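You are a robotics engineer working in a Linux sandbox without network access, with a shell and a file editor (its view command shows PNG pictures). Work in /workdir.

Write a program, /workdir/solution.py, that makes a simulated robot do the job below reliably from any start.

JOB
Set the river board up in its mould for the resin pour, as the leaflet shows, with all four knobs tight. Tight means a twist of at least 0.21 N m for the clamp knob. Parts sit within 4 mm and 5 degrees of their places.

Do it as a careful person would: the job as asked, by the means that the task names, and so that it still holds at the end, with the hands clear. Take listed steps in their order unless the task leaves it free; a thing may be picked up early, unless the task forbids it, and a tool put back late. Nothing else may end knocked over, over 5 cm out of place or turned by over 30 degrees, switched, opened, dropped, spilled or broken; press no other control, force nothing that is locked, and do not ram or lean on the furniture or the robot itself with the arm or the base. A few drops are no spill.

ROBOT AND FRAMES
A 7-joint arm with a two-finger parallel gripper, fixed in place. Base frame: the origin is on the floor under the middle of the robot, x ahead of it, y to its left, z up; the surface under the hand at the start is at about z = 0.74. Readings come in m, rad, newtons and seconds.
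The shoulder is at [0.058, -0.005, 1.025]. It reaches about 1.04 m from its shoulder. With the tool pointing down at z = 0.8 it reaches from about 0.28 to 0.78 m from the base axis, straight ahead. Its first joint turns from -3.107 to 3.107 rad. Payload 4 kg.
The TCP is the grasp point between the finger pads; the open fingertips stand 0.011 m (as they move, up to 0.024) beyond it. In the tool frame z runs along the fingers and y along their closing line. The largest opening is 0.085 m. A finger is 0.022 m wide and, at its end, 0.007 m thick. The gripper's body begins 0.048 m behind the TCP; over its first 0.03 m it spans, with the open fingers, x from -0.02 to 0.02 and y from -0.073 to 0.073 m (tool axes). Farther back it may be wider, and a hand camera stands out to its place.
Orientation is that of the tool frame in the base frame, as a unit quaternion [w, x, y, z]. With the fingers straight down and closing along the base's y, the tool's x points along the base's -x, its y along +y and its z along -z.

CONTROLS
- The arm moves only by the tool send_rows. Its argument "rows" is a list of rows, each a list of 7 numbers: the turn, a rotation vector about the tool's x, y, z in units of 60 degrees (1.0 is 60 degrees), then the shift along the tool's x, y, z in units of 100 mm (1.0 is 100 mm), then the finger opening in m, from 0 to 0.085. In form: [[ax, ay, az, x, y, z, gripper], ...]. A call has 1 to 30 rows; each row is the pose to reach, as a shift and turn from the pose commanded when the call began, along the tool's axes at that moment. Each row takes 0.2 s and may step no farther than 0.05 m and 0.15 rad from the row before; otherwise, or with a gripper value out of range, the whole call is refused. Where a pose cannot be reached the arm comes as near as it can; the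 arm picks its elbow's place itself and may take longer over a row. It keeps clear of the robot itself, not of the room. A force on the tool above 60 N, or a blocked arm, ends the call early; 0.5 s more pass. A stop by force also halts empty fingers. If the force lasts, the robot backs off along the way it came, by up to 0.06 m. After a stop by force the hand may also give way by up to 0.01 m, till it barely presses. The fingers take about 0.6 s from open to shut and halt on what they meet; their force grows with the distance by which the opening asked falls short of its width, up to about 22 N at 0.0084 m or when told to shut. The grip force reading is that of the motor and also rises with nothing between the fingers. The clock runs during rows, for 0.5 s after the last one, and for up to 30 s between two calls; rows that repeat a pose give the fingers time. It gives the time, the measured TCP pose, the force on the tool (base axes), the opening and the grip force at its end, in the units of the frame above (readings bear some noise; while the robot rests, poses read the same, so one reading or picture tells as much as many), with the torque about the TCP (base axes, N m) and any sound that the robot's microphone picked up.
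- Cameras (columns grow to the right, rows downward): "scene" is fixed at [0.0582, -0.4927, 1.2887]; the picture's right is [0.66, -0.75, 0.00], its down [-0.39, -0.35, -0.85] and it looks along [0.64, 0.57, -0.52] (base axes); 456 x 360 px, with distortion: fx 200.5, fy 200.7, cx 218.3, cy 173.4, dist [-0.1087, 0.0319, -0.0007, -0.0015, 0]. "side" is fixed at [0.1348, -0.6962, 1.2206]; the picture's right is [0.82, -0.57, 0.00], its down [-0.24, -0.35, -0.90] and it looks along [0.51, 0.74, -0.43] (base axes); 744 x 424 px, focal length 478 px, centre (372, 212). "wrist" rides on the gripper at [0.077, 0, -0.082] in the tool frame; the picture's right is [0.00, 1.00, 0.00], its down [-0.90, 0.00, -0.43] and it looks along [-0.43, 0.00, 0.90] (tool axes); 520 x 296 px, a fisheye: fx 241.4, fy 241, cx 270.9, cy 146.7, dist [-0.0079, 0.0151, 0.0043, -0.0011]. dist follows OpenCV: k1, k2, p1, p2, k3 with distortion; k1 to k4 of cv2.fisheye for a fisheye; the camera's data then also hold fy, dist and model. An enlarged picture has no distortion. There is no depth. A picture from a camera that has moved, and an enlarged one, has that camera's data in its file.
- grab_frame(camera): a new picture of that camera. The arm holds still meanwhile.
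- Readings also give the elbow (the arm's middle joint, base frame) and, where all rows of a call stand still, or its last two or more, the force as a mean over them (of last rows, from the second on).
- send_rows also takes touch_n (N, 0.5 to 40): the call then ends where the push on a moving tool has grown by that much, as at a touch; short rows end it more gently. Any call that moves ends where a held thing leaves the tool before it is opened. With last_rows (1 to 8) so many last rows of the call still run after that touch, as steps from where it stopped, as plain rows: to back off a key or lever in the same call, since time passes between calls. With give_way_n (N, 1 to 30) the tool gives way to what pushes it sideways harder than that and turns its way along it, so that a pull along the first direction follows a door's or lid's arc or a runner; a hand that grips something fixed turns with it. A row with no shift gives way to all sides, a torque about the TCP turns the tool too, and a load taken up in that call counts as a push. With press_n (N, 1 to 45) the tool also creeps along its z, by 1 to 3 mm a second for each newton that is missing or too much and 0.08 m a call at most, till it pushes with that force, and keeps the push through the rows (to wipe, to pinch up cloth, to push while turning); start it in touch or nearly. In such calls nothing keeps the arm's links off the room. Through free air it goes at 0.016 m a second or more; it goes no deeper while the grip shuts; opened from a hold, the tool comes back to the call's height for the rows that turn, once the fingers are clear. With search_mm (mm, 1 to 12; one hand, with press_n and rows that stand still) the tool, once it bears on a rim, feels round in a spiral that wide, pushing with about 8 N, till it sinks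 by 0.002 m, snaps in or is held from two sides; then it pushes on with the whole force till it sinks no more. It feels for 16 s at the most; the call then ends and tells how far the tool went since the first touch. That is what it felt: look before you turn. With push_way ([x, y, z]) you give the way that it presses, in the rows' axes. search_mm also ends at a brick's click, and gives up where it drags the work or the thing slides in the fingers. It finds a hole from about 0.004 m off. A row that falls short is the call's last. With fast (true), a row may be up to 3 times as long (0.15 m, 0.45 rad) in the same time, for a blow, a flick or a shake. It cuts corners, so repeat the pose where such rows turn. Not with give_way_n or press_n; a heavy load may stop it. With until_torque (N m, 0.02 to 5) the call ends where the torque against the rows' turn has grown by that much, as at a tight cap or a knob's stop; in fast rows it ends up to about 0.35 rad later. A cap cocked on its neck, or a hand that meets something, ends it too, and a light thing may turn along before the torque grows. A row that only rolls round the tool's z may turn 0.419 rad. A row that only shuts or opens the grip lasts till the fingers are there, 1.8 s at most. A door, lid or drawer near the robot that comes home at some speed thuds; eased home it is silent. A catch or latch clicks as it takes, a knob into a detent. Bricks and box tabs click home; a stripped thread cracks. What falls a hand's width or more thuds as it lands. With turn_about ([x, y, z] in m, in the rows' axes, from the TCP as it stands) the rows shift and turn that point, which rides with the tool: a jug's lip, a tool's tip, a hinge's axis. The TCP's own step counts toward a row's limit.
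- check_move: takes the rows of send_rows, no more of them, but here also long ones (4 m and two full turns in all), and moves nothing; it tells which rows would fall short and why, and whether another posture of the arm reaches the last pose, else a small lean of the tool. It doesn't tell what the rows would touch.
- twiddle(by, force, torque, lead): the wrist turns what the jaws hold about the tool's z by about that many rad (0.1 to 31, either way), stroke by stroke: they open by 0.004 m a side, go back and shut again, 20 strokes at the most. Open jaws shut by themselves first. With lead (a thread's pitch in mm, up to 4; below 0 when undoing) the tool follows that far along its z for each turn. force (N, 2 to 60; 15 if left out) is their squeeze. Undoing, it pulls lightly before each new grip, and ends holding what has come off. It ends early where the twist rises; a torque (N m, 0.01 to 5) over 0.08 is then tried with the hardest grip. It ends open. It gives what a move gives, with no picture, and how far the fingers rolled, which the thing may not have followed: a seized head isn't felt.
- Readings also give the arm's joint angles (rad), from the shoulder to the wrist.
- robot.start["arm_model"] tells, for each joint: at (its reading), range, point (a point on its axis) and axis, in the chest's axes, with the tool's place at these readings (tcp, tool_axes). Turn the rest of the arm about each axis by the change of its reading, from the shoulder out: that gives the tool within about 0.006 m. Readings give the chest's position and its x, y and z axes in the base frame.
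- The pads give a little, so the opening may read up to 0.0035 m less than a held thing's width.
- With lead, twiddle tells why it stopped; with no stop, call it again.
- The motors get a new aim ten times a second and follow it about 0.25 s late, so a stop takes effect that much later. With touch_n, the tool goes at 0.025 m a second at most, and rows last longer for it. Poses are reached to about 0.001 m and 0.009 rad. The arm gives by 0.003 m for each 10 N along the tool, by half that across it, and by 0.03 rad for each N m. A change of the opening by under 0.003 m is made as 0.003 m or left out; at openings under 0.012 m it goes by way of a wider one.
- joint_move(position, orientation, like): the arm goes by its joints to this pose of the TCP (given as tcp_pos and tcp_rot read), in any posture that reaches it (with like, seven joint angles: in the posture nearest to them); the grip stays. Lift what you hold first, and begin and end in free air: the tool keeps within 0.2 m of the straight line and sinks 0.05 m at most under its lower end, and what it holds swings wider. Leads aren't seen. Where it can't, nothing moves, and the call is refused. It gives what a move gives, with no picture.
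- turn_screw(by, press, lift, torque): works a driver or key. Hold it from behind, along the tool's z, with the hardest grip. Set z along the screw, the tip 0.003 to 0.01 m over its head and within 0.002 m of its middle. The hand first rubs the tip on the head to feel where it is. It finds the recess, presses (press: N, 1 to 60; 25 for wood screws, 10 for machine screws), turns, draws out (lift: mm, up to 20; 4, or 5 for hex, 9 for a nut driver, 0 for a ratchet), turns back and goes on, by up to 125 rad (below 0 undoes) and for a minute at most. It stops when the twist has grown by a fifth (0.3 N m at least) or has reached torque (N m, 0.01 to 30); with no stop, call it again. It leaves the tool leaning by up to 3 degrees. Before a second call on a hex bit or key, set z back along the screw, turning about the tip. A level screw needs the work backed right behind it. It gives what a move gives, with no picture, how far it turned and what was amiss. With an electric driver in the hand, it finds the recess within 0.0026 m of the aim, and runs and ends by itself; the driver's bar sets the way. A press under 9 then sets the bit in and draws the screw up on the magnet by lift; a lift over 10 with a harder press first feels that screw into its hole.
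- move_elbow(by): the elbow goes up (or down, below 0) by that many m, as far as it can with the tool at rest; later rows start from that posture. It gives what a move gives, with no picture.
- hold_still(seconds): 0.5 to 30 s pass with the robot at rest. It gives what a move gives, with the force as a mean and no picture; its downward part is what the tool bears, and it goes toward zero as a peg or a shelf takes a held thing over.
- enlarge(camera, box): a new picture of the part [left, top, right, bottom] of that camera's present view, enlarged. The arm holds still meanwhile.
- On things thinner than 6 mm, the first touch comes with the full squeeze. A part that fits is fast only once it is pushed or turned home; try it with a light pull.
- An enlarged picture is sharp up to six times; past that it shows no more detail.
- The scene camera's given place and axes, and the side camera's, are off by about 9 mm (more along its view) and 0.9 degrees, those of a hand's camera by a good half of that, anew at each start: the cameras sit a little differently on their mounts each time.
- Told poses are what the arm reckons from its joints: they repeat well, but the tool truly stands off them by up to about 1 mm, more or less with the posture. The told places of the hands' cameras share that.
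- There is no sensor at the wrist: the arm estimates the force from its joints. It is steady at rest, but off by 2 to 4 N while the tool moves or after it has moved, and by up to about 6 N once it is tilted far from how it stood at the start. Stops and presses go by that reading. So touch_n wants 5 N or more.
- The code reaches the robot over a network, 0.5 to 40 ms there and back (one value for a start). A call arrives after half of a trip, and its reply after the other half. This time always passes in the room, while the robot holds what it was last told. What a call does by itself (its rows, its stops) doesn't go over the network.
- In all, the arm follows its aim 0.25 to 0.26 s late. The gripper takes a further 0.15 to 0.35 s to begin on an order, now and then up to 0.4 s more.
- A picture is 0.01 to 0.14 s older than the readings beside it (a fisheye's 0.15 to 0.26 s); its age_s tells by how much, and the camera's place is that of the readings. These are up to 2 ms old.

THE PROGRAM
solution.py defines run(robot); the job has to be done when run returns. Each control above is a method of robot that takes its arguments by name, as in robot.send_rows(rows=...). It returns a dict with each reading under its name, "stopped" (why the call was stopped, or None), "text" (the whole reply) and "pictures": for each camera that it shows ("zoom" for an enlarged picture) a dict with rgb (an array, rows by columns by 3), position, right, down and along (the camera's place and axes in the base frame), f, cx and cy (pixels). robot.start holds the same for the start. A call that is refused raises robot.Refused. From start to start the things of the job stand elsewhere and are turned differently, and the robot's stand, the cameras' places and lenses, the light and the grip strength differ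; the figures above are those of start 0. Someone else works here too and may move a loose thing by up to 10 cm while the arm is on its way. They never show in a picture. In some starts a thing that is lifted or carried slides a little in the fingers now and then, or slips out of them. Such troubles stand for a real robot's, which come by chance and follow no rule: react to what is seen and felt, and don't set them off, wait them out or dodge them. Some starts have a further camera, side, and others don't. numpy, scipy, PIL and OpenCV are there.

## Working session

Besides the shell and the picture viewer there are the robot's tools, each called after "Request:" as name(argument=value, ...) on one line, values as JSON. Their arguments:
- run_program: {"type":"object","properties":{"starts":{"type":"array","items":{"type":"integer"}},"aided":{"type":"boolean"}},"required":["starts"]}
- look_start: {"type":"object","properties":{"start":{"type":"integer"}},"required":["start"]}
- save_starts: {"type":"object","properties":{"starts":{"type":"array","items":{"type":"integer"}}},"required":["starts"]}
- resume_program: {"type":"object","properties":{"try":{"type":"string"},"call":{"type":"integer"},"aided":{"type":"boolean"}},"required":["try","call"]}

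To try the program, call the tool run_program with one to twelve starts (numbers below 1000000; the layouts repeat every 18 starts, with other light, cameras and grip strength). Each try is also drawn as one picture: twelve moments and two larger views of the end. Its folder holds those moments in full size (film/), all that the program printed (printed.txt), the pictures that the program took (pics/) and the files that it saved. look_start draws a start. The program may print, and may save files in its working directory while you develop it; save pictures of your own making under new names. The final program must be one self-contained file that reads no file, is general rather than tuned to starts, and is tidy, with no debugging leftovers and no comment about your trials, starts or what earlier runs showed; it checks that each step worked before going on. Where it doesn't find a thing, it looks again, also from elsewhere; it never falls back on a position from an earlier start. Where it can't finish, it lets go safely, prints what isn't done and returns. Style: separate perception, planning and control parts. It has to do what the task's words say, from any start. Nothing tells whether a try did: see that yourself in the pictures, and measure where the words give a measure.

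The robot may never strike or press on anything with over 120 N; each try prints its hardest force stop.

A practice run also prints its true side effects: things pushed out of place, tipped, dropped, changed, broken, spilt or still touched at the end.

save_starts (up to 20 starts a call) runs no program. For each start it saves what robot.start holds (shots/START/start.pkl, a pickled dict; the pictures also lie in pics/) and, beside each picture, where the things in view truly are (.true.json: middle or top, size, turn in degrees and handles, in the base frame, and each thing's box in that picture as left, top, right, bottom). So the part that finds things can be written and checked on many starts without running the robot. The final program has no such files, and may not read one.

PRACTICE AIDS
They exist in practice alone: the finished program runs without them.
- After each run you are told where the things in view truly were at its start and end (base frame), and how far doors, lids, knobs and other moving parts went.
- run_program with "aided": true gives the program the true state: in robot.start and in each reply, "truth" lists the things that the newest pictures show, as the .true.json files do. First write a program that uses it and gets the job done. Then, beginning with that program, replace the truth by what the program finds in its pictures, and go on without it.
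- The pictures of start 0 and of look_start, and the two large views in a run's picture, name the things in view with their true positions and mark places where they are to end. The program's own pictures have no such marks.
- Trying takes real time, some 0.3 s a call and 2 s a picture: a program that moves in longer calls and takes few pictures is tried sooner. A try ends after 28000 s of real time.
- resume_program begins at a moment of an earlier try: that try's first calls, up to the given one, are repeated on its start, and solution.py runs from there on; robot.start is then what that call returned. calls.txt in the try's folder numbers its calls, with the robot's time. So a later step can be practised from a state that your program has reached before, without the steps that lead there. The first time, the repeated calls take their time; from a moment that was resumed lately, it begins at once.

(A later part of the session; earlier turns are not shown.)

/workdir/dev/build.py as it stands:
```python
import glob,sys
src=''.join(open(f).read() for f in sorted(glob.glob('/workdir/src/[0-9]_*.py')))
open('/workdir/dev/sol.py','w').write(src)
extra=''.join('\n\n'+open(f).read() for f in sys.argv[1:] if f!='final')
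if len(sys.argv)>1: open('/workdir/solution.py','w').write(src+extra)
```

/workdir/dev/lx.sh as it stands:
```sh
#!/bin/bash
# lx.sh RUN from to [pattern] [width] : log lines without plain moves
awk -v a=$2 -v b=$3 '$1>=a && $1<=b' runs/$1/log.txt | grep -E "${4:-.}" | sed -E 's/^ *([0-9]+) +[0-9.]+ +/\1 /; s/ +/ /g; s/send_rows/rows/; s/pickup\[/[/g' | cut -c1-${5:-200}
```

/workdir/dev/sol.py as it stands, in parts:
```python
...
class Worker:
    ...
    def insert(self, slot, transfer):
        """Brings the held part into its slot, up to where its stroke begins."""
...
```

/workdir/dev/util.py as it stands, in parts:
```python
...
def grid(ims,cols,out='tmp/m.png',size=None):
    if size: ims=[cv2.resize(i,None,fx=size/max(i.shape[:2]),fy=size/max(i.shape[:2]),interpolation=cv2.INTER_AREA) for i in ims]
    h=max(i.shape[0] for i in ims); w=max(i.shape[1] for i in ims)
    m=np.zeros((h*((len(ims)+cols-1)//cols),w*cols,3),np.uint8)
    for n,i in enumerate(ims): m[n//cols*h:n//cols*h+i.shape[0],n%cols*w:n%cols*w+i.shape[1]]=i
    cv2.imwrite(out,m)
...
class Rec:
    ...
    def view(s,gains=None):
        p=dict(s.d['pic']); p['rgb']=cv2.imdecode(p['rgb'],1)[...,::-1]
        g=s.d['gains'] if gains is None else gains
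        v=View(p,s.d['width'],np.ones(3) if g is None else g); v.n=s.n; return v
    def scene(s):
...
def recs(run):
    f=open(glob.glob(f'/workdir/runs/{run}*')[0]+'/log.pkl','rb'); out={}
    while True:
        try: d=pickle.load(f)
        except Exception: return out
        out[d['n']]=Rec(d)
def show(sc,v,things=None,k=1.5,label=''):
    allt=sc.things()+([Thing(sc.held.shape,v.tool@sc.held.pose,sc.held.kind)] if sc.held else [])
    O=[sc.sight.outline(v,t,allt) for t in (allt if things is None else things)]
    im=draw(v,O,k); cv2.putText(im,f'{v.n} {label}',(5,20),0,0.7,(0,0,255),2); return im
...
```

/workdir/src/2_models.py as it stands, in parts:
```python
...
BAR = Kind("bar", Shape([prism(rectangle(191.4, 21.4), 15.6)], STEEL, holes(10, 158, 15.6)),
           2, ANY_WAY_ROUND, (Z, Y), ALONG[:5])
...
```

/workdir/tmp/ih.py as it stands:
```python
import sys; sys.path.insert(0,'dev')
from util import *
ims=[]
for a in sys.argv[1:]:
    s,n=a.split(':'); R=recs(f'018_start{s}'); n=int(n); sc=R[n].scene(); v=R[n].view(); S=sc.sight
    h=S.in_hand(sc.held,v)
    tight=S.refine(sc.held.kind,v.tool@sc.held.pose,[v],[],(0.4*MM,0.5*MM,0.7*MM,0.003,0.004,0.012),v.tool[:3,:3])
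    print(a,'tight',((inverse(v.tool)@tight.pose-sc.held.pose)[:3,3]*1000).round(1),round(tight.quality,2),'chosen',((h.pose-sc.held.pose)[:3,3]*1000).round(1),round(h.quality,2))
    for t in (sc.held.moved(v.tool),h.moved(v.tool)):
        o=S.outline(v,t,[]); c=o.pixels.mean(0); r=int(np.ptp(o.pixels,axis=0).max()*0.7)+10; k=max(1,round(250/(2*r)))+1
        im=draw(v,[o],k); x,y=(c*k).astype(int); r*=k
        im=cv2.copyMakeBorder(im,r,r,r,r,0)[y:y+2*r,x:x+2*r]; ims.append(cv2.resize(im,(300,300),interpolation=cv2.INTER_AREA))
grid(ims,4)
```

```bash
cd /workdir; dev/lx.sh 021_start31 64 104 . 200 | cut -c1-200; echo; grep -n "unwind" runs/021_start49/log.txt | head -4 | cut -c1-80
```

```text
64 . rows 2 (421.0 605.0 950.4 | 62.5 -24.2 179.9) w28.5 F [-0.5 -0.2 -0.5] q [0.1 1.2 0.8 0.2] 
66 review [v63 v66] long wall(433.4 712.3 749.2 | 179.1 0.0 -90.1)q0.70 gone [] 0.4s
66 < staging long wall(433.4 712.3 749.2 | 179.1 0.0 -90.1)q0.70 -> transfer[[(1.1 -21.1 1.0 | -135.0 0.0 93.0) w40.0 b8 o54.0 c8.18] goal(480.0 -320.0 890.0 | -150.0 -90.0 0.0) o50.0 c12.46] 4.2s
66 > pick [long wall(433.4 712.3 749.2 | 179.1 0.0 -90.1)q0.70 [(1.1 -21.1 1.0 | -135.0 0.0 93.0) w40.0 b8 o54.0 c8.18] [v63 v66]] 
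67 . rows 1 (422.1 604.2 950.5 | 62.5 -24.2 179.9) w54.4 F [-0.6 -0.1 -0.5] q [0.1 1.2 0.8 0.2] 
68 . rows 13 (397.1 710.9 805.3 | -0.9 -45.0 -177.1) w54.4 F [-1.3 0.1 0.5] q [ 0.8 0.6 1.1 -1.4] 
71 . rows 2 (421.9 712.0 780.8 | -1.2 -44.9 -176.4) w54.4 F [-0.8 1.3 -0.3] q [ 0.8 0.5 1.1 -1.4] 
72 . rows 4 {'touch_n': 8} (432.2 713.2 771.4 | -1.3 -44.9 -176.5) w54.4 F [-1.5 0.7 2.5] q [ 0.8 0.5 1.1 -1.4] 
73 . rows 1 (432.5 713.3 772.3 | -1.2 -44.9 -176.5) w40.3 F [-1.4 -1. 5.2] q [ 0.8 0.5 1.1 -1.4] 
74 . rows 6 (432.5 712.5 830.6 | -1.4 -44.9 -176.3) w40.3 F [ 0.2 1.2 -1.5] q [ 0.8 0.5 1.1 -1.4] 
74 > set_down [(480.0 -320.0 890.0 | -150.0 -90.0 0.0) 0.0500] 
75 . rows 20 (629.8 234.3 1107.3 | 52.1 -19.0 126.2) w40.3 F [-1.4 2.2 -1.8] q [ 0.9 1.5 0.8 -0.2] 
76 . rows 19 (467.6 -298.6 920.5 | 119.4 45.0 179.8) w40.3 F [ 0.2 2.6 -2.9] q [ 1.2 2.3 -0.2 1.3] 
76 > unwind [] 
77 . rows 2 {'touch_n': 15} (467.6 -297.6 970.7 | 120.0 44.9 179.9) w40.3 F [-0.2 2.4 -2.3] q [0.9 2.2 0.2 1.4] 
78 . rows 7 {'touch_n': 15} (468.0 -297.8 1119.3 | 120.2 -0.2 180.0) w40.3 F [ 0.8 0.1 -1.3] q [0. 1. 1.7 2.7] 
79 . joint_move 0 (427.0 -269.0 1120.0 | -36.1 -0.3 180.0) w40.3 F [ 0.2 1.3 -3. ] q [0. 1.2 1.6 0. ] 
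80 . rows 20 (399.8 -419.8 1003.4 | 24.9 31.2 139.7) w40.3 F [-0.1 3.2 -3.4] q [0.1 1.9 0.9 0.3] 
81 . rows 14 (468.5 -299.6 921.0 | 119.9 44.9 179.9) w40.3 F [-0.2 1.9 -3.8] q [-0. 2.2 0.5 0.7] 
83 < in_hand -> long wall(-15.4 -0.3 17.2 | -177.4 44.8 90.3)q0.67 
83 moved 0.3 -0.3 0.2 -0.2 0.3 2.3 0.67
83 > lower [(468.3 -300.2 891.3 | 123.3 45.1 -177.4) 0.0040] 
84 . rows 3 (468.6 -300.0 899.0 | 123.5 45.2 -177.3) w40.3 F [-0.9 2.2 -2.4] q [-0. 2.2 0.5 0.6] 
85 . rows 7 {'touch_n': 10} (468.7 -300.3 891.6 | 123.3 45.3 -177.4) w40.3 F [-0.8 1.5 -1.6] q [-0. 2.3 0.6 0.6] stopped in row 7: TOUCH 
85 < lower -> 0.0003 
85 > release [0.0500] 
86 . rows 1 (468.7 -300.2 891.5 | 123.3 45.3 -177.4) w50.3 F [-0.9 1.5 -1.1] q [-0. 2.3 0.6 0.6] 
87 . rows 4 (450.5 -269.0 926.3 | 123.3 45.3 -177.4) w50.3 F [ 0.5 0.4 -1.2] q [-0. 2.3 0.5 0.8] 
87 > inspect [long wall(480.4 -320.1 890.4 | 125.9 -89.8 84.1)q0.67] 
88 . rows 20 (341.6 -297.6 1085.1 | 6.9 8.6 145.0) w50.3 F [-0.2 2. -0.8] q [0.1 1.9 1.1 0.3] 
89 . rows 13 (458.6 -253.3 1108.6 | -36.9 -12.0 -180.0) w50.3 F [-1.3 0.3 0.2] q [ 0.2 1.4 1.3 -0.1] 
92 . rows 2 (409.7 -316.9 1108.1 | -37.0 -11.9 -179.9) w50.3 F [ 0.3 1.5 -1.2] q [0.2 1.4 1.3 0.2] 
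94 review [v91 v94] long wall(480.1 -319.0 890.8 | 94.4 89.9 61.0)q0.52 gone [] 1.7s
94 < staging long wall(480.1 -319.0 890.8 | 94.4 89.9 61.0)q0.52 -> transfer[[(-17.2 0.0 17.2 | 0.0 -45.0 180.0) w18.0 b31 o40.0 c3.80] goal(780.0 -200.0 760.0 | 30.0 0.0 0.0) o28.0 c5.20] 1.1s
94 > pick [long wall(480.1 -319.0 890.8 | 94.4 89.9 61.0)q0.52 [(-17.2 0.0 17.2 | 0.0 -45.0 180.0) w18.0 b31 o40.0 c3.80] [v91 v94]] 
95 . rows 1 (410.0 -316.7 1108.4 | -36.9 -12.1 -180.0) w40.3 F [ 0.7 1.8 -0.9] q [0.2 1.4 1.3 0.2] 
96 . rows 2 {'touch_n': 15} (409.5 -316.7 1158.3 | -36.9 -12.1 -180.0) w40.3 F [ 0.2 2.4 -0.7] q [0.2 1.3 1.4 0.2] 
96 > unwind [] 
97 . rows 2 {'touch_n': 15} (409.6 -316.6 1207.7 | -36.9 -12.1 -180.0) w40.3 F [-0.9 0.2 -0.7] q [0.2 1.1 1.6 0.2] 
98 . joint_move 0 (397.1 -305.8 1119.9 | -41.9 0.0 -179.9) w40.3 F [-0.1 1.1 -0.6] q [-0. 1.2 1.6 0. ] 
98 ! pick the arm couldn't get there
98 ! fill the arm couldn't get there
98 > recover [] 
98 > fill [slot long wall[ 0. -79.]] 
98 > inspect [long wall(480.1 -319.0 890.8 | 94.4 89.9 61.0)q0.52 60] 
99 . rows 8 (426.1 -252.9 1104.4 | 9.1 -8.5 171.4) w40.3 F [-0.8 0.4 -0.2] q [-0.2 1.5 1.3 0.7] 
102 . rows 2 (436.4 -332.5 1115.9 | 9.0 -8.4 171.6) w40.3 F [ 0.2 1.8 -0.8] q [-0.1 1.3 1.3 0.9] 
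104 review [v101 v104] long wall(480.0 -319.4 890.3 | -132.2 90.0 -165.5)q0.63 gone [] 1.2s
104 < staging long wall(480.0 -319.4 890.3 | -132.2 90.0 -165.5)q0.63 -> transfer[[(-17.2 0.0 17.2 | 0.0 -45.0 180.0) w18.0 b31 o40.0 c3.80] goal(780.0 -200.0 760.0 | 30.0 0.0 0.0) o28.0 c5.21] 1.1s
104 > pick [long wall(480.0 -319.4 890.3 | -132.2 90.0 -165.5)q0.63 [(-17.2 0.0 17.2 | 0.0 -45.0 180.0) w18.0 b31 o40.0 c3.80] [v101 v104]] 

2:   0    0.0   > unwind [] 
201: 193  373.9    > unwind [] 
207: 196  384.6        > unwind [] 
212: 198  387.2            > unwind [] 
```

```bash
cd /workdir; dev/lx.sh 021_start49 160 200 . 200 | cut -c1-180
```

```text
160 . rows 1 (479.6 -87.0 786.1 | -0.2 -0.6 179.7) w12.0 F [-1.9 0.2 -0.3] q [0.1 1.9 0.6 0.3] 
161 . rows 5 (479.7 -87.3 839.2 | -0.2 -0.6 179.7) w12.0 F [ 0.2 -0.3 0.1] q [0.2 1.9 0.7 0.3] 
161 > insert [slot short wall[131. 0.] transfer[[(0.0 0.0 19.4 | 0.0 0.0 180.0) w12.0 b25 o34.0 c0.02] goal(438.9 99.7 779.6 | 0.6 0.0 0.0) o22.0 c0.08]] 
162 . rows 7 (438.0 129.4 882.9 | 0.8 -0.7 180.0) w12.0 F [ 1.8 -0.5 -0.6] q [ 0.2 1.9 0.8 -0.2] 
164 < in_hand -> short wall(-2.0 -0.9 20.5 | 1.2 -23.5 179.9)q0.57 
164 moved -2.3 -0.9 0.8 0.1 -23.0 1.2 0.57
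165 . rows 4 (432.0 99.5 883.2 | 1.4 -23.7 179.9) w12.0 F [ 0.1 -0.2 -0.8] q [ 0.4 2.4 0.2 -0.5] 
165 > lower [(432.5 98.9 799.2 | 1.7 -23.5 179.6) 0.0400] 
166 . rows 3 (431.9 99.0 843.4 | 1.3 -23.7 180.0) w12.0 F [-0.7 -0.6 -3.1] q [ 0.4 2.4 -0. -0.5] 
167 . rows 16 {'touch_n': 10} (432.7 99.3 840.8 | 1.4 -23.5 179.8) w12.0 F [ 0.2 -1. 0.4] q [ 0.4 2.4 -0. -0.5] stopped in row 5: TOUCH 
167 < lower -> 0.0416 
168 . rows 2 {'press_n': 10, 'search_mm': 3} (431.8 98.6 837.1 | -1.0 -23.5 179.6) w12.0 F [ 0.8 -2.7 8.4] q [ 0.4 2.4 -0. -0.5] clock: 314.5 | tcp_pos: [0.4318, 0.0986, 0.8371] | 
170 < in_hand -> short wall(-1.9 -1.0 20.6 | 1.4 -23.5 179.9)q0.59 
170 moved 0.0 -0.2 0.1 -0.0 0.0 0.2 0.59
171 . rows 4 (430.1 98.4 878.6 | -0.1 -23.7 179.8) w12.0 F [ 0.1 1.1 -1.4] q [ 0.5 2.4 0.2 -0.5] 
172 . rows 1 (429.3 128.9 882.2 | 2.7 -23.5 179.6) w12.0 F [-1.2 0.1 -1.2] q [ 0.5 2.3 0.2 -0.5] 
174 < in_hand -> short wall(-1.8 -1.2 20.7 | 1.6 -23.4 179.8)q0.57 
174 moved 0.1 -0.1 0.1 -0.0 0.0 0.2 0.57
175 . rows 1 (429.8 98.6 882.3 | 2.6 -23.6 179.8) w12.0 F [-1. 0.8 -0.6] q [ 0.4 2.4 0.2 -0.4] 
175 > lower [(431.6 98.4 799.4 | 2.1 -23.4 179.5) 0.0400] 
176 . rows 3 (430.5 98.7 843.4 | 2.6 -23.6 179.7) w12.0 F [-1.9 -1.3 -0.3] q [ 0.3 2.4 -0. -0.4] 
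177 . rows 2 (430.4 98.7 843.4 | 2.6 -23.6 179.7) w12.0 F [-1.9 -1.3 -0.4] q [ 0.3 2.4 -0. -0.4] 
178 . rows 16 {'touch_n': 10} (431.6 98.4 836.7 | 2.6 -23.3 179.9) w12.0 F [ 0.2 -0.9 -0.7] q [ 0.3 2.4 -0. -0.4] stopped in row 6: TOUCH 
178 < lower -> 0.0373 
179 . rows 2 {'press_n': 10, 'search_mm': 3} (434.3 98.5 835.2 | 4.4 -23.8 179.7) w12.0 F [ 1.1 -0.6 6.3] q [ 0.3 2.4 -0.1 -0.3] clock: 342.2 | tcp_pos: [0.4343, 0.0985, 0.8352] | 
181 < in_hand -> short wall(-1.9 -1.1 20.8 | 1.5 -23.4 179.8)q0.53 
181 moved -0.0 0.1 0.1 0.0 0.0 -0.1 0.53
182 . rows 4 (433.6 98.3 879.7 | 5.1 -23.5 179.2) w12.0 F [ 0.4 1.1 -2.1] q [ 0.4 2.4 0.2 -0.3] 
183 . rows 1 (429.7 128.0 879.2 | 2.3 -23.1 179.1) w12.0 F [ 1.1 -0.1 -1.7] q [ 0.5 2.3 0.2 -0.5] 
185 < in_hand -> short wall(0.4 -1.4 21.2 | 2.1 -30.6 179.5)q0.69 
185 moved 2.2 -0.3 0.4 -0.1 -7.2 0.5 0.69
186 . rows 2 (425.9 98.0 877.6 | 2.8 -30.4 179.0) w12.0 F [0.8 0.2 0.1] q [ 0.7 2.5 -0.1 -0.5] 
186 > lower [(427.3 98.2 797.7 | 1.9 -30.6 179.3) 0.0400] 
187 . rows 3 (428.7 98.8 841.8 | 2.2 -30.3 179.4) w12.0 F [1.7 0.2 5.9] q [ 0.3 2.5 -0.3 -0. ] 
188 . rows 2 (427.7 98.2 842.0 | 2.1 -30.6 179.4) w12.0 F [3.2 1.6 6.5] q [ 0. 2.5 -0.3 0.3] 
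189 . rows 16 {'touch_n': 10} (429.5 97.7 834.7 | 2.2 -31.1 178.8) w12.0 F [ 1. -0.7 -0.6] q [-0.4 2.5 -0.5 0.5] stopped in row 6: TOUCH 
189 < lower -> 0.0370 
190 . rows 2 {'press_n': 10, 'search_mm': 3} (429.7 95.0 834.9 | 7.2 -31.4 179.1) w12.0 F [-2.4 -0.4 7. ] q [-0.4 2.5 -0.5 0.5] clock: 370.9 | tcp_pos: [0.4297, 0.095, 0.8349] | tc
192 < in_hand -> short wall(-0.5 -1.2 21.4 | 0.7 -30.8 179.6)q0.31 
192 moved 0.0 0.0 0.0 0.0 0.0 0.0 0.69
193 . rows 4 (430.1 94.3 878.3 | 6.3 -30.7 178.9) w12.0 F [0.5 0.5 1.3] q [-0.6 2.5 -0.3 1. ] 
193 > unwind [] 
194 . rows 2 {'touch_n': 15} (431.2 94.2 927.8 | 6.3 -30.6 178.9) w12.0 F [ 1.1 -0.9 0.5] q [-0.7 2.4 -0.3 1.8] 
195 . rows 5 {'touch_n': 15} (433.2 94.9 1116.5 | 5.8 0.5 179.9) w12.0 F [-0.6 -1.2 -0.8] q [-1.2 1.4 -1.6 2.6] 
196 > recover [] 
196 > put_aside [] 
196 > set_down [(480.0 -340.0 759.0 | 0.0 0.0 0.0) 0.0220] 
196 > unwind [] 
197 . rows 2 {'touch_n': 15} (432.9 95.0 1166.7 | 5.8 0.4 179.8) w12.0 F [1.2 0.7 0.3] q [-1.3 1.2 -1.8 2.6] 
198 > recover [] 
198 > put_aside [] 
198 > set_down [(480.0 -340.0 759.0 | 0.0 0.0 0.0) 0.0220] 
198 > unwind [] 
199 . rows 2 {'touch_n': 15} (433.0 94.9 1217.1 | 5.8 0.5 179.9) w12.0 F [-0.1 -1.6 -0.7] q [-1.3 1.1 -1.9 2.6] 
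200 > recover [] 
200 > put_aside [] 
200 > set_down [(480.0 -340.0 759.0 | 0.0 0.0 0.0) 0.0220] 
200 > unwind [] 
```

```bash
cd /workdir; sed -i "s/R=recs(f'018_start{s}')/R=recs(f'{os.environ.get(\"B\",\"021\")}_start{s}')/; s/(300,300)/(400,400)/; s/grid(ims,4)/grid(ims,int(os.environ.get('C',4)))/" tmp/ih.py; C=2 python tmp/ih.py 49:164 49:185 2>/dev/null; cat runs/021_start49/calls.txt | sed -n 194,199p | cut -c1-300
```

```text
49:164 tight [0.2 0.3 0.4] 0.21 chosen [-2.3 -0.9  0.8] 0.57
49:185 tight [ 0.2 -0.1  0.2] 0.51 chosen [ 2.2 -0.3  0.4] 0.69
194 376.5 s send_rows
195 384.6 s send_rows
196 387.2 s send_rows
197 389.7 s send_rows
198 392.2 s send_rows
199 393.6 s send_rows
```

View /workdir/tmp/m.png

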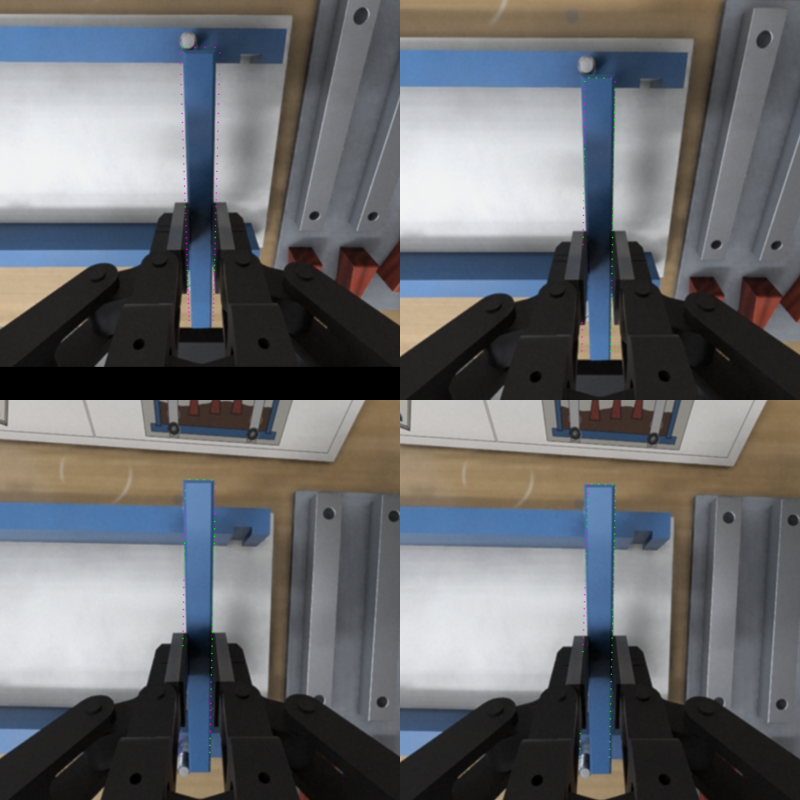

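```bash
cd /workdir; P="review|search|!|staging|transfer "; dev/lx.sh 021_start36 640 670 "$P" 170 | head -9; dev/lx.sh 021_start25 590 625 "$P" 170 | head -9; cat dev/show.py | head -20; python - <<'E' 2>/dev/null
import sys; sys.path.insert(0,'dev')
from util import *
ims=[]
for s in (36,25):
    R=recs(f'021_start{s}'); N=sorted(R)
    for n in (N[-8],N[-5]): ims.append(show(R[n].scene(),R[n].view(),[t for t in R[n].scene().loose if t.kind is BAR],k=1))
grid(ims,2)
E
```

```text
654 review [v636 v639 v642 v645 v648 v651 v654] None gone [] 0.1s
654 < search bar -> [bar(664.8 -88.0 752.4 | -0.9 0.0 90.0)q0.71] 5.9s
660 review [v657 v660] bar(664.5 -86.8 752.8 | -0.9 -0.1 97.3)q0.77 gone [] 0.8s
660 < staging bar(664.5 -86.8 752.8 | -0.9 -0.1 97.3)q0.77 -> None 2.8s
660 ! fill there is no way to take the bar
666 review [v663 v666] bar(665.1 -88.6 751.4 | -1.0 -0.0 89.9)q0.84 gone [] 0.5s
666 < staging bar(665.1 -88.6 751.4 | -1.0 -0.0 89.9)q0.84 -> None 2.1s
666 ! fill there is no way to take the bar
591 review [v588 v591] bar(503.3 -124.1 756.8 | -0.6 -0.2 6.2)q0.79 gone [] 0.5s
591 < transfer bar(503.3 -124.1 756.8 | -0.6 -0.2 6.2)q0.79 -> None 
591 < staging bar(503.3 -124.1 756.8 | -0.6 -0.2 6.2)q0.79 -> None 2.7s
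591 ! fill there is no way to take the bar
597 review [v594 v597] bar(508.8 -91.6 755.0 | -0.7 0.0 -14.2)q0.48 gone [] 0.9s
597 < transfer bar(508.8 -91.6 755.0 | -0.7 0.0 -14.2)q0.48 -> None 
597 < staging bar(508.8 -91.6 755.0 | -0.7 0.0 -14.2)q0.48 -> None 1.9s
597 ! fill there is no way to take the bar
603 review [v600 v603] bar(503.4 -125.0 756.7 | -0.6 -0.0 -0.0)q0.79 gone [] 0.7s
# show.py run cols size n1 n2 ... (n+ : draw the scene as known at the next picture; n- : no overlay)
from util import *
R=recs(sys.argv[1]); ns=sorted(R); ims=[]
for a in sys.argv[4:]:
    n=int(a.strip('+-')); n=min(ns,key=lambda x:abs(x-n)); v=R[n].view()
    sc=R[ns[min(ns.index(n)+1,len(ns)-1)] if a.endswith('+') else n].scene()
    ims.append(show(sc,v,[] if a.endswith('-') else None))
grid(ims,int(sys.argv[2]),size=int(sys.argv[3]))
```

View /workdir/tmp/m.png

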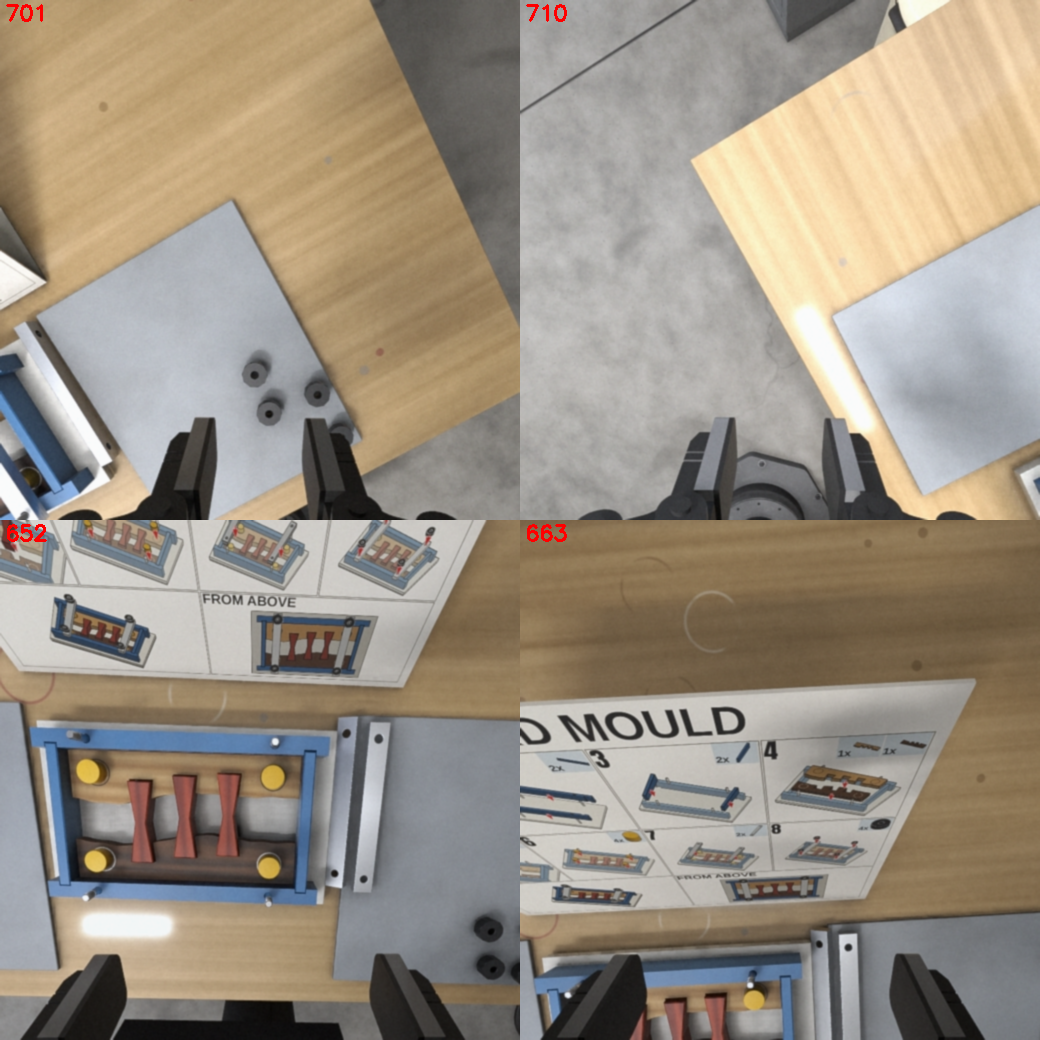

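```bash
cd /workdir; wc -l src/*; cat src/5_planning.py
```

```text
  260 src/1_geometry.py
  149 src/2_models.py
  173 src/3_vision.py
  446 src/4_sight.py
  351 src/5_planning.py
  370 src/6_control.py
  164 src/7_job.py
 1913 total


# ======================================================================================
# Planning
# ======================================================================================

DOWN = HALF_TURN["x"]            # the tool pointing down, with its camera ahead
STANDOFF = 0.05                  # how far the hand stays back from a grasp before and after it


class Kinematics:
    """The arm's postures with the elbow up, which leave the third joint at zero."""

    def __init__(self, start):
        model = start["arm_model"]
        chest = frame_of(start["chest axes"], start["chest position"])
        self.readings, self.limits = np.array(model["at"]), np.array(model["range"])
        self.axes = unit(np.array(model["axis"]) @ chest[:3, :3].T)
        self.points = carry(chest, np.array(model["point"]))
        self.tool = chest @ frame_of(model["tool_axes"], model["tcp"])
        self.shoulder, elbow, wrist = self.points[1::2]
        self.wrist = carry(inverse(self.tool), wrist)
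        self.reach = np.linalg.norm(elbow - self.shoulder) + np.linalg.norm(wrist - elbow) - 8 * MM

    def forward(self, joints):
        """The tool's pose, and each joint's axis and a point on it."""
        frame, axes, points = np.eye(4), np.empty((7, 3)), np.empty((7, 3))
        for i, turn in enumerate(joints - self.readings):
            axes[i], points[i] = frame[:3, :3] @ self.axes[i], carry(frame, self.points[i])
            step = spin(self.axes[i] * turn)
            step[:3, 3] = self.points[i] - step[:3, :3] @ self.points[i]
            frame = frame @ step
        return frame @ self.tool, axes, points

    def stretch(self, tool):
        """The vector from the shoulder to the wrist."""
        return carry(tool, self.wrist) - self.shoulder

    def within_reach(self, tool):
        """The pose, drawn in towards the robot as far as the arm needs."""
        out = self.stretch(tool)
        excess = np.hypot(*out[:2]) - np.sqrt(max(self.reach ** 2 - out[2] ** 2, 0.01))
        return shift(-max(excess, 0) * unit(out * (1, 1, 0))) @ tool

    def lean_to_reach(self, tool):
        """The turn about the TCP that brings the wrist within reach."""
        inward = (self.within_reach(tool) - tool)[:3, 3]
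        return spin(np.cross(Z, inward) / np.linalg.norm(self.wrist))

    def rest(self, tool):
        """A pose high over the table in the direction of the given one, with all joints far from their limits."""
        bearing = np.arctan2(*(tool[:3, 3] - self.shoulder)[1::-1])
        return spin(bearing * Z, self.shoulder * (1, 1, 0)) @ shift((0.45, 0, TABLE_HEIGHT + 0.38)) @ DOWN

    def solve(self, tool):
        """The joint angles that come nearest to a pose, and by how much they miss it."""
        out, free = self.stretch(tool), [0, 1, 3, 4, 5]
        bend = 2 * np.arccos(min(np.linalg.norm(out) / self.reach, 0.99))
        lean = np.arccos(unit(out)[2]) - 0.42 * bend
        joints = np.array([np.arctan2(out[1], out[0]), lean, 0, bend, 0, np.pi - lean - bend, 0])
        for _ in range(15):
            frame, axes, points = self.forward(joints)
            miss = np.r_[tool[:3, 3] - frame[:3, 3], 0.3 * (tool[:3, 2] - frame[:3, 2])]
            if np.linalg.norm(miss) < 0.3 * MM:
                break
            rates = np.c_[np.cross(axes, frame[:3, 3] - points), 0.3 * np.cross(axes, frame[:3, 2])][free]
            step = np.linalg.solve(rates @ rates.T + 1e-5 * np.eye(5), rates @ miss)
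            joints[free] += step * min(1, 0.5 / np.abs(step).max())
        joints[6] = rotation_vector(inverse(frame) @ tool) @ (axes[6] @ frame[:3, :3])
        return joints, np.linalg.norm(miss)

    def posture(self, tool):
        """The joint angles for a pose, or None where they would come near a limit."""
        if np.linalg.norm(self.stretch(tool)) > self.reach:
            return None
        joints, miss = self.solve(tool)
        room = np.minimum(joints - self.limits[:, 0], self.limits[:, 1] - joints)
        return joints if miss < MM and room.min() > 0.06 and room[6] > 0.3 and joints[5] > 0.25 else None


class Obstacles:
    """Bodies to keep clear of, on the table's top."""

    def __init__(self, bodies, table):
        self.clouds = [body.cloud() for body in bodies]
        self.lows, self.highs = (np.array([end(cloud, 0) for cloud in self.clouds]) for end in (np.min, np.max))
        self.table = table

    def clearance(self, bodies, frame, enough):
        """How far bodies that ride on a frame stay from the obstacles, up to enough."""
        gap = enough
        for body in bodies:
            body = body.moved(frame)
            corners = body.corners()
            gap = min(gap, corners[:, 2].min() - self.table)
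            low, high = corners.min(0) - max(gap, 0), corners.max(0) + max(gap, 0)
            for i in np.flatnonzero(((self.lows < high) & (self.highs > low)).all(1)):
                near = self.clouds[i][((self.clouds[i] > low) & (self.clouds[i] < high)).all(1)]
                gap = body.distance(near, max(gap, 0)).min(initial=gap)
        return gap

    def top_near(self, body, margin):
        """The height of the highest obstacle that a body would pass if it went straight up or down."""
        outline = cv2.minAreaRect(body.corners()[:, :2].astype(np.float32))
        frame = inverse(spin(outline[2] * DEG * Z, (*outline[0], 0)))
        points = carry(frame, np.vstack(self.clouds))
        return points[(np.abs(points[:, :2]) < np.divide(outline[1], 2) + margin).all(1), 2].max(initial=self.table)


@dataclass(eq=False)
class Grasp:
    """The tool's pose in a held thing's frame, the thing's width there and how deep it sits."""
    tool: np.ndarray
    width: float
    bite: float
    cost: float


@functools.cache
def grasps(kind):
    """All the ways to hold a thing of a kind."""
    found = []
    closings = [turn[:3, 1] for turn in ROUND] if kind.is_round else [Y, -Y, Z, -Z]
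    for closing, hold, angle in itertools.product(closings, kind.holds, range(0, 360, 15)):
        way = spin(angle * DEG * closing)[:3, :3] @ (Z if kind.is_round else X)
        frame = frame_of([np.cross(closing, way), closing, way], hold * MM * X)
        points = carry(inverse(frame), kind.shape.cloud)
        for depth in np.array([5, 0, -5, -7.5]) * MM:
            between = points[(np.abs(points[:, 0]) < 11 * MM) & (points[:, 2] < depth)]
            bite = depth - between[np.abs(between[:, 0]) < 3 * MM, 2].min(initial=depth)
            if 6.5 * MM < bite < 45 * MM:
                low, high = between[:, 1].min(), between[:, 1].max()
                tool = frame @ shift((0, (low + high) / 2, depth - fingertip(high - low)))
                off_middle = abs(hold) / (10 if kind is KEY and abs(closing[1]) > 0.5 else 50)
                shallow = max(0, 18 - bite / MM)
                found.append(Grasp(tool, high - low, bite, off_middle + shallow * (0.1 + 0.2 * off_middle)))
    return found


@dataclass(eq=False)
class Pickup:
    """A grasp with the tool's pose (in the thing's frame) and the opening at which the fingers close."""
    grasp: Grasp
    tool: np.ndarray
    opening: float
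    cost: float


@dataclass(eq=False)
class Transfer:
    """A pickup, the pose to bring the thing to, and the opening at which to leave it there."""
    pickup: Pickup
    goal: np.ndarray
    opening: float
    cost: float


def lean_of(tool):
    return np.arccos(np.clip(-tool[2, 2], -1, 1))


def upward(thing):
    """Which of its own axes a thing has up, by the first name that its symmetry allows."""
    if thing.kind.is_round and abs(thing.pose[2, 2]) < 0.7:
        return X
    axes = (Z, X, -X, Y, -Y, -Z)
    up = max(axes, key=lambda axis: thing.pose[2, :3] @ axis)
    return next(axis for axis in axes if any(turn[:3, :3] @ up @ axis > 0.9 for turn in thing.kind.same))


def next_rests(up):
    """The directions that a quarter turn in the hand should bring up, on the way to z up."""
    return (Z,) if up[2] > 0.9 or abs(up[0]) > 0.9 else (X, -X)


class Planner:
    """Chooses grasps, places, viewpoints and routes among the things of the scene."""

    def __init__(self, start, scene):
        self.arm, self.scene = Kinematics(start), scene
        self.column = Body(COLUMN, shift(self.arm.shoulder))

    def obstacles(self, without=None, extra=()):
        """The things of the scene. The fingertips may graze a tray, so these count as a little lower."""
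        bodies = [thing.moved(shift(-1.5 * MM * Z * (thing.kind in TRAYS))) for thing in self.scene.things(without)]
        return Obstacles([*bodies, *extra, self.column], self.scene.sight.table)

    def route(self, start, roll, end, bodies, obstacles):
        """Poses that lead from start to end (the last joint now at roll), as low as is safe; or None."""
        first, last = self.arm.solve(start)[0], self.arm.solve(end)[0]
        first[6] += 2 * np.pi * np.round((roll - first[6]) / (2 * np.pi))
        count = int(max(apart(start, end)[0] / 0.02, np.abs(last - first).max() / 0.06)) + 4
        shares = np.linspace(0, 1, count + 1)[1:-1]
        frames = [self.arm.forward(first + share * (last - first))[0] for share in shares]
        for frame, share in zip(frames, shares):
            frame[2, 3] = start[2, 3] + share * (end[2, 3] - start[2, 3])
        gaps = [max(obstacles.clearance(bodies, frame, 0.02), 0) - 2 * MM for frame in (start, end)]
        needs = [min(0.02, *(gap + 0.1 * apart(frame, other)[0] for gap, other in zip(gaps, (start, end))))
                 for frame in frames]
        for rise, pull in ((0, 0), (2, 0), (4, 0), (7, 0), (10, 0), (5, 8), (10, 8), (15, 0), (15, 10), (25, 15)):
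            path = [self.arm.within_reach(shift(bulge * (rise * Z - pull * unit(frame[:3, 3] * (1, 1, 0)))) @ frame)
                    for frame, bulge in zip(frames, 0.01 * np.sqrt(np.sin(np.pi * shares)))]
            if all(obstacles.clearance(bodies, frame, need) >= need for frame, need in zip(path, needs)):
                return path + [end]
        return None

    def viewpoints(self, target, distance, heading, sides, bodies, obstacles):
        """Poses, shifted sideways by each of sides, from which the camera sees a target; or None."""
        out = unit((target - self.arm.shoulder) * (1, 1, 0))
        options = itertools.product((12, 0, 24, 36, -12), (0, 45, -45, 90, -90, 135, -135), (0, 0.05, 0.1))
        for lean, yaw, extra in sorted(options, key=lambda o: abs(o[0] - 10) + abs(o[1] - heading) / 3 + 400 * o[2]):
            turn = spin(lean * DEG * np.cross(out, Z)) @ spin((np.arctan2(out[1], out[0]) + yaw * DEG) * Z) @ DOWN
            eye = target - (distance + extra) * (turn @ spin(-12 * DEG * Y))[:3, 2]
            tools = [shift(eye) @ turn @ shift(side * Y - TOLD_MOUNT[:3, 3]) for side in sides]
            hidden = any(thing.blocks(eye, target[None])[0] for thing in self.scene.fixtures if thing.kind is LEAFLET)
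            if not hidden and all(self.arm.posture(tool) is not None and obstacles.clearance(bodies, tool, 0.02) >= 0.02
                                  for tool in tools):
                return tools
        return None

    def has_reach(self, tool, rise):
        """Whether the arm is long enough for a pose, and to rise and to back off from it."""
        ends = (tool, shift(rise * Z) @ tool, tool @ shift(-STANDOFF * Z))
        return max(np.linalg.norm(self.arm.stretch(end)) for end in ends) < self.arm.reach

    def strain(self, tool, rise):
        """How awkward a pose is from which the hand must also rise and back off; None if it can't be had."""
        joints = self.arm.posture(tool) if self.has_reach(tool, rise) else None
        if joints is None or self.arm.posture(tool @ shift(-STANDOFF * Z)) is None:
            return None
        return 0.6 * (joints[6] / 2.7) ** 4 + 0.1 * joints[4] ** 2 + max(0.6 - joints[5], 0)

    @staticmethod
    def room(tool, width, gaps, obstacles):
        """The opening that keeps the hand clearest on its way to or from a grasp, and the cost of a tight fit."""
        best, opening = 0.7 * MM, None
        for gap in gaps:
            trial = min(width + 2 * gap * MM, MAX_OPENING)
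            clear = 5 * MM
            for back in (fingertip(trial) - fingertip(width), 0.015, 0.03, STANDOFF):
                if clear > best:
                    clear = obstacles.clearance(hand(trial), tool @ shift(-back * Z), clear)
            if clear > best + 0.2 * MM:
                best, opening = clear, trial
        return opening, 0.12 * (5 - best / MM) ** 2

    def pickups(self, thing, ups, lean, obstacles):
        """Ways to take a thing that let it be set down with one of ups up and the tool leaning by no
        more than lean. The plainest come first. Out of reach, the hand may come at it askew."""
        options = []
        for grasp in grasps(thing.kind):
            leans = [np.arccos(np.clip(-grasp.tool[:3, 2] @ up, -1, 1)) for up in ups
                     if abs(grasp.tool[:3, 1] @ up) < 0.1]
            if min(leans, default=np.pi) > lean + DEG or abs(thing.pose[2, :3] @ grasp.tool[:3, 1]) > 0.65:
                continue
            middle = shift((fingertip(grasp.width) - grasp.bite / 2) * Z)
            for roll in (0,) if thing.kind.is_round else sorted(range(-30, 31, 3), key=abs):
                tool = grasp.tool @ middle @ spin(roll * DEG * X) @ inverse(middle)
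                slant = lean_of(thing.pose @ tool)
                if slant < 66 * DEG and self.has_reach(thing.pose @ tool, 0.025):
                    options.append((grasp.cost + 3 * min(leans) + slant + slant ** 2 + abs(roll) / 5, grasp, tool))
                    break
        for cost, grasp, tool in sorted(options, key=lambda option: option[0]):
            strain = self.strain(thing.pose @ tool, 0.025)
            if strain is not None:
                opening, tight = self.room(thing.pose @ tool, grasp.width, (11, 7, 4.5, 2.5), obstacles)
                if opening:
                    yield Pickup(grasp, tool, opening, cost + strain + tight), cost

    def putdown(self, tool, width, lean, rise, obstacles):
        """The opening at which to let go with the tool at that pose (None if it can't be), and the cost."""
        strain = self.strain(tool, rise) if lean_of(tool) < lean + DEG else None
        if strain is None:
            return None, 0
        opening, tight = self.room(tool, width, (5, 3, 2), obstacles)
        return opening, strain + tight

    def transfer(self, thing, goals, lean, rise):
        """The best way to bring a thing to one of the goals in one grasp, or None."""
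        here, there = self.obstacles(), self.obstacles(thing, [Body(thing.shape, goals[0])])
        ups = np.unique(np.round([goal[2, :3] for goal in goals], 3), axis=0)
        known, best = {}, None
        for count, (pickup, least) in enumerate(self.pickups(thing, ups, lean, here)):
            if best and (least > best.cost - 0.3 or count > 40):
                break
            for goal in goals:
                tool = goal @ pickup.grasp.tool
                key = tuple(np.round(tool + 1e-6, 3).flat)
                if key not in known:
                    known[key] = self.putdown(tool, pickup.grasp.width, lean, rise, there)
                opening, cost = known[key]
                if opening and (best is None or pickup.cost + cost < best.cost):
                    best = Transfer(pickup, goal, opening, pickup.cost + cost)
        return best

    def free_spots(self, thing, up):
        """Poses with that direction up on flat, free places that the arm reaches well, the best first."""
        frame = resting(thing.kind, up, 0)
        xs, ys = np.meshgrid(np.arange(0.2, 0.8, 0.02), np.arange(-0.7, 0.7, 0.02))
        spots = np.c_[xs.ravel(), ys.ravel(), np.full(xs.size, self.scene.sight.table + 4 * MM)]
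        rim = np.array([cv2.pointPolygonTest(self.scene.sight.top, spot[:2].tolist(), True) for spot in spots])
        edge = np.min([rim - 0.03] + [np.abs(tray.shape.solids[0].outline_distance(carry(inverse(tray.pose), spots)))
                                      for tray in self.scene.fixtures if tray.kind in TRAYS], axis=0)
        others = np.vstack([other.cloud()[::9, :2] for other in self.scene.things()
                            if other is not thing and other.kind not in TRAYS])
        free = spatial.cKDTree(others).query(spots[:, :2])[0]
        size = np.linalg.norm(carry(frame, thing.shape.corners)[:, :2], axis=1).max()
        radius = np.linalg.norm((spots - self.arm.shoulder)[:, :2], axis=1)
        merit = (np.minimum(free - size, 0.09) + 3 * np.minimum(edge - size, 0.015) + np.minimum(rim, 0.12) / 2
                 - 1.5 * (radius - 0.5) ** 2 - 0.05 * np.linalg.norm(spots - thing.position, axis=1))
        merit[(rim < 0.05) | (free < 0.02) | (edge < 0.01)] = -np.inf
        for _ in range(12):
            spot = spots[np.argmax(merit)]
            if merit.max() > -np.inf:
                merit[np.linalg.norm(spots - spot, axis=1) < 0.05] = -np.inf
                for yaw in range(0, 360, 30):
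                    place = shift(spot * (1, 1, 0)) @ spin(yaw * DEG * Z) @ frame
                    levels = self.scene.sight.levels_under(Body(thing.shape, place), self.scene.things(thing))
                    if len(levels) == 1 and levels[0] < self.scene.sight.table + 0.01:
                        yield shift(levels[0] * Z) @ place

    def spare_place(self, thing, tool, width):
        """A free place for a thing that is held with the tool at that pose in its frame, and the opening."""
        up = max((X, -X, Y, -Y, Z, -Z), key=lambda axis: thing.pose[2, :3] @ axis)
        for place in self.free_spots(thing, up):
            there = self.obstacles(extra=[Body(thing.shape, place)])
            opening, cost = self.putdown(place @ tool, width, 61 * DEG, 0.04, there)
            if opening and cost < 1.5:
                return place, opening
        return None

    def staging(self, thing, ups):
        """A way to set a thing down at a free place with one of ups up, from where it can be taken further."""
        for up in ups:
            pickups = [pickup for pickup, _ in itertools.islice(self.pickups(thing, [up], 61 * DEG, self.obstacles()), 8)]
            options = []
            for place in self.free_spots(thing, up) if pickups else ():
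                staged = Thing(thing.shape, place, thing.kind)
                there = self.obstacles(thing, [staged])
                for pickup in sorted(pickups, key=lambda pickup: pickup.cost):
                    opening, cost = self.putdown(place @ pickup.grasp.tool, pickup.grasp.width, 61 * DEG, 0.04, there)
                    if opening:
                        onward = next(self.pickups(staged, next_rests(up), 61 * DEG * (up[2] < 0.9), there), None)
                        if onward:
                            options.append(Transfer(pickup, place, opening, pickup.cost + cost + onward[0].cost))
                        break
                if len(options) > 5:
                    break
            if options:
                return min(options, key=lambda option: option.cost)
        return None
```

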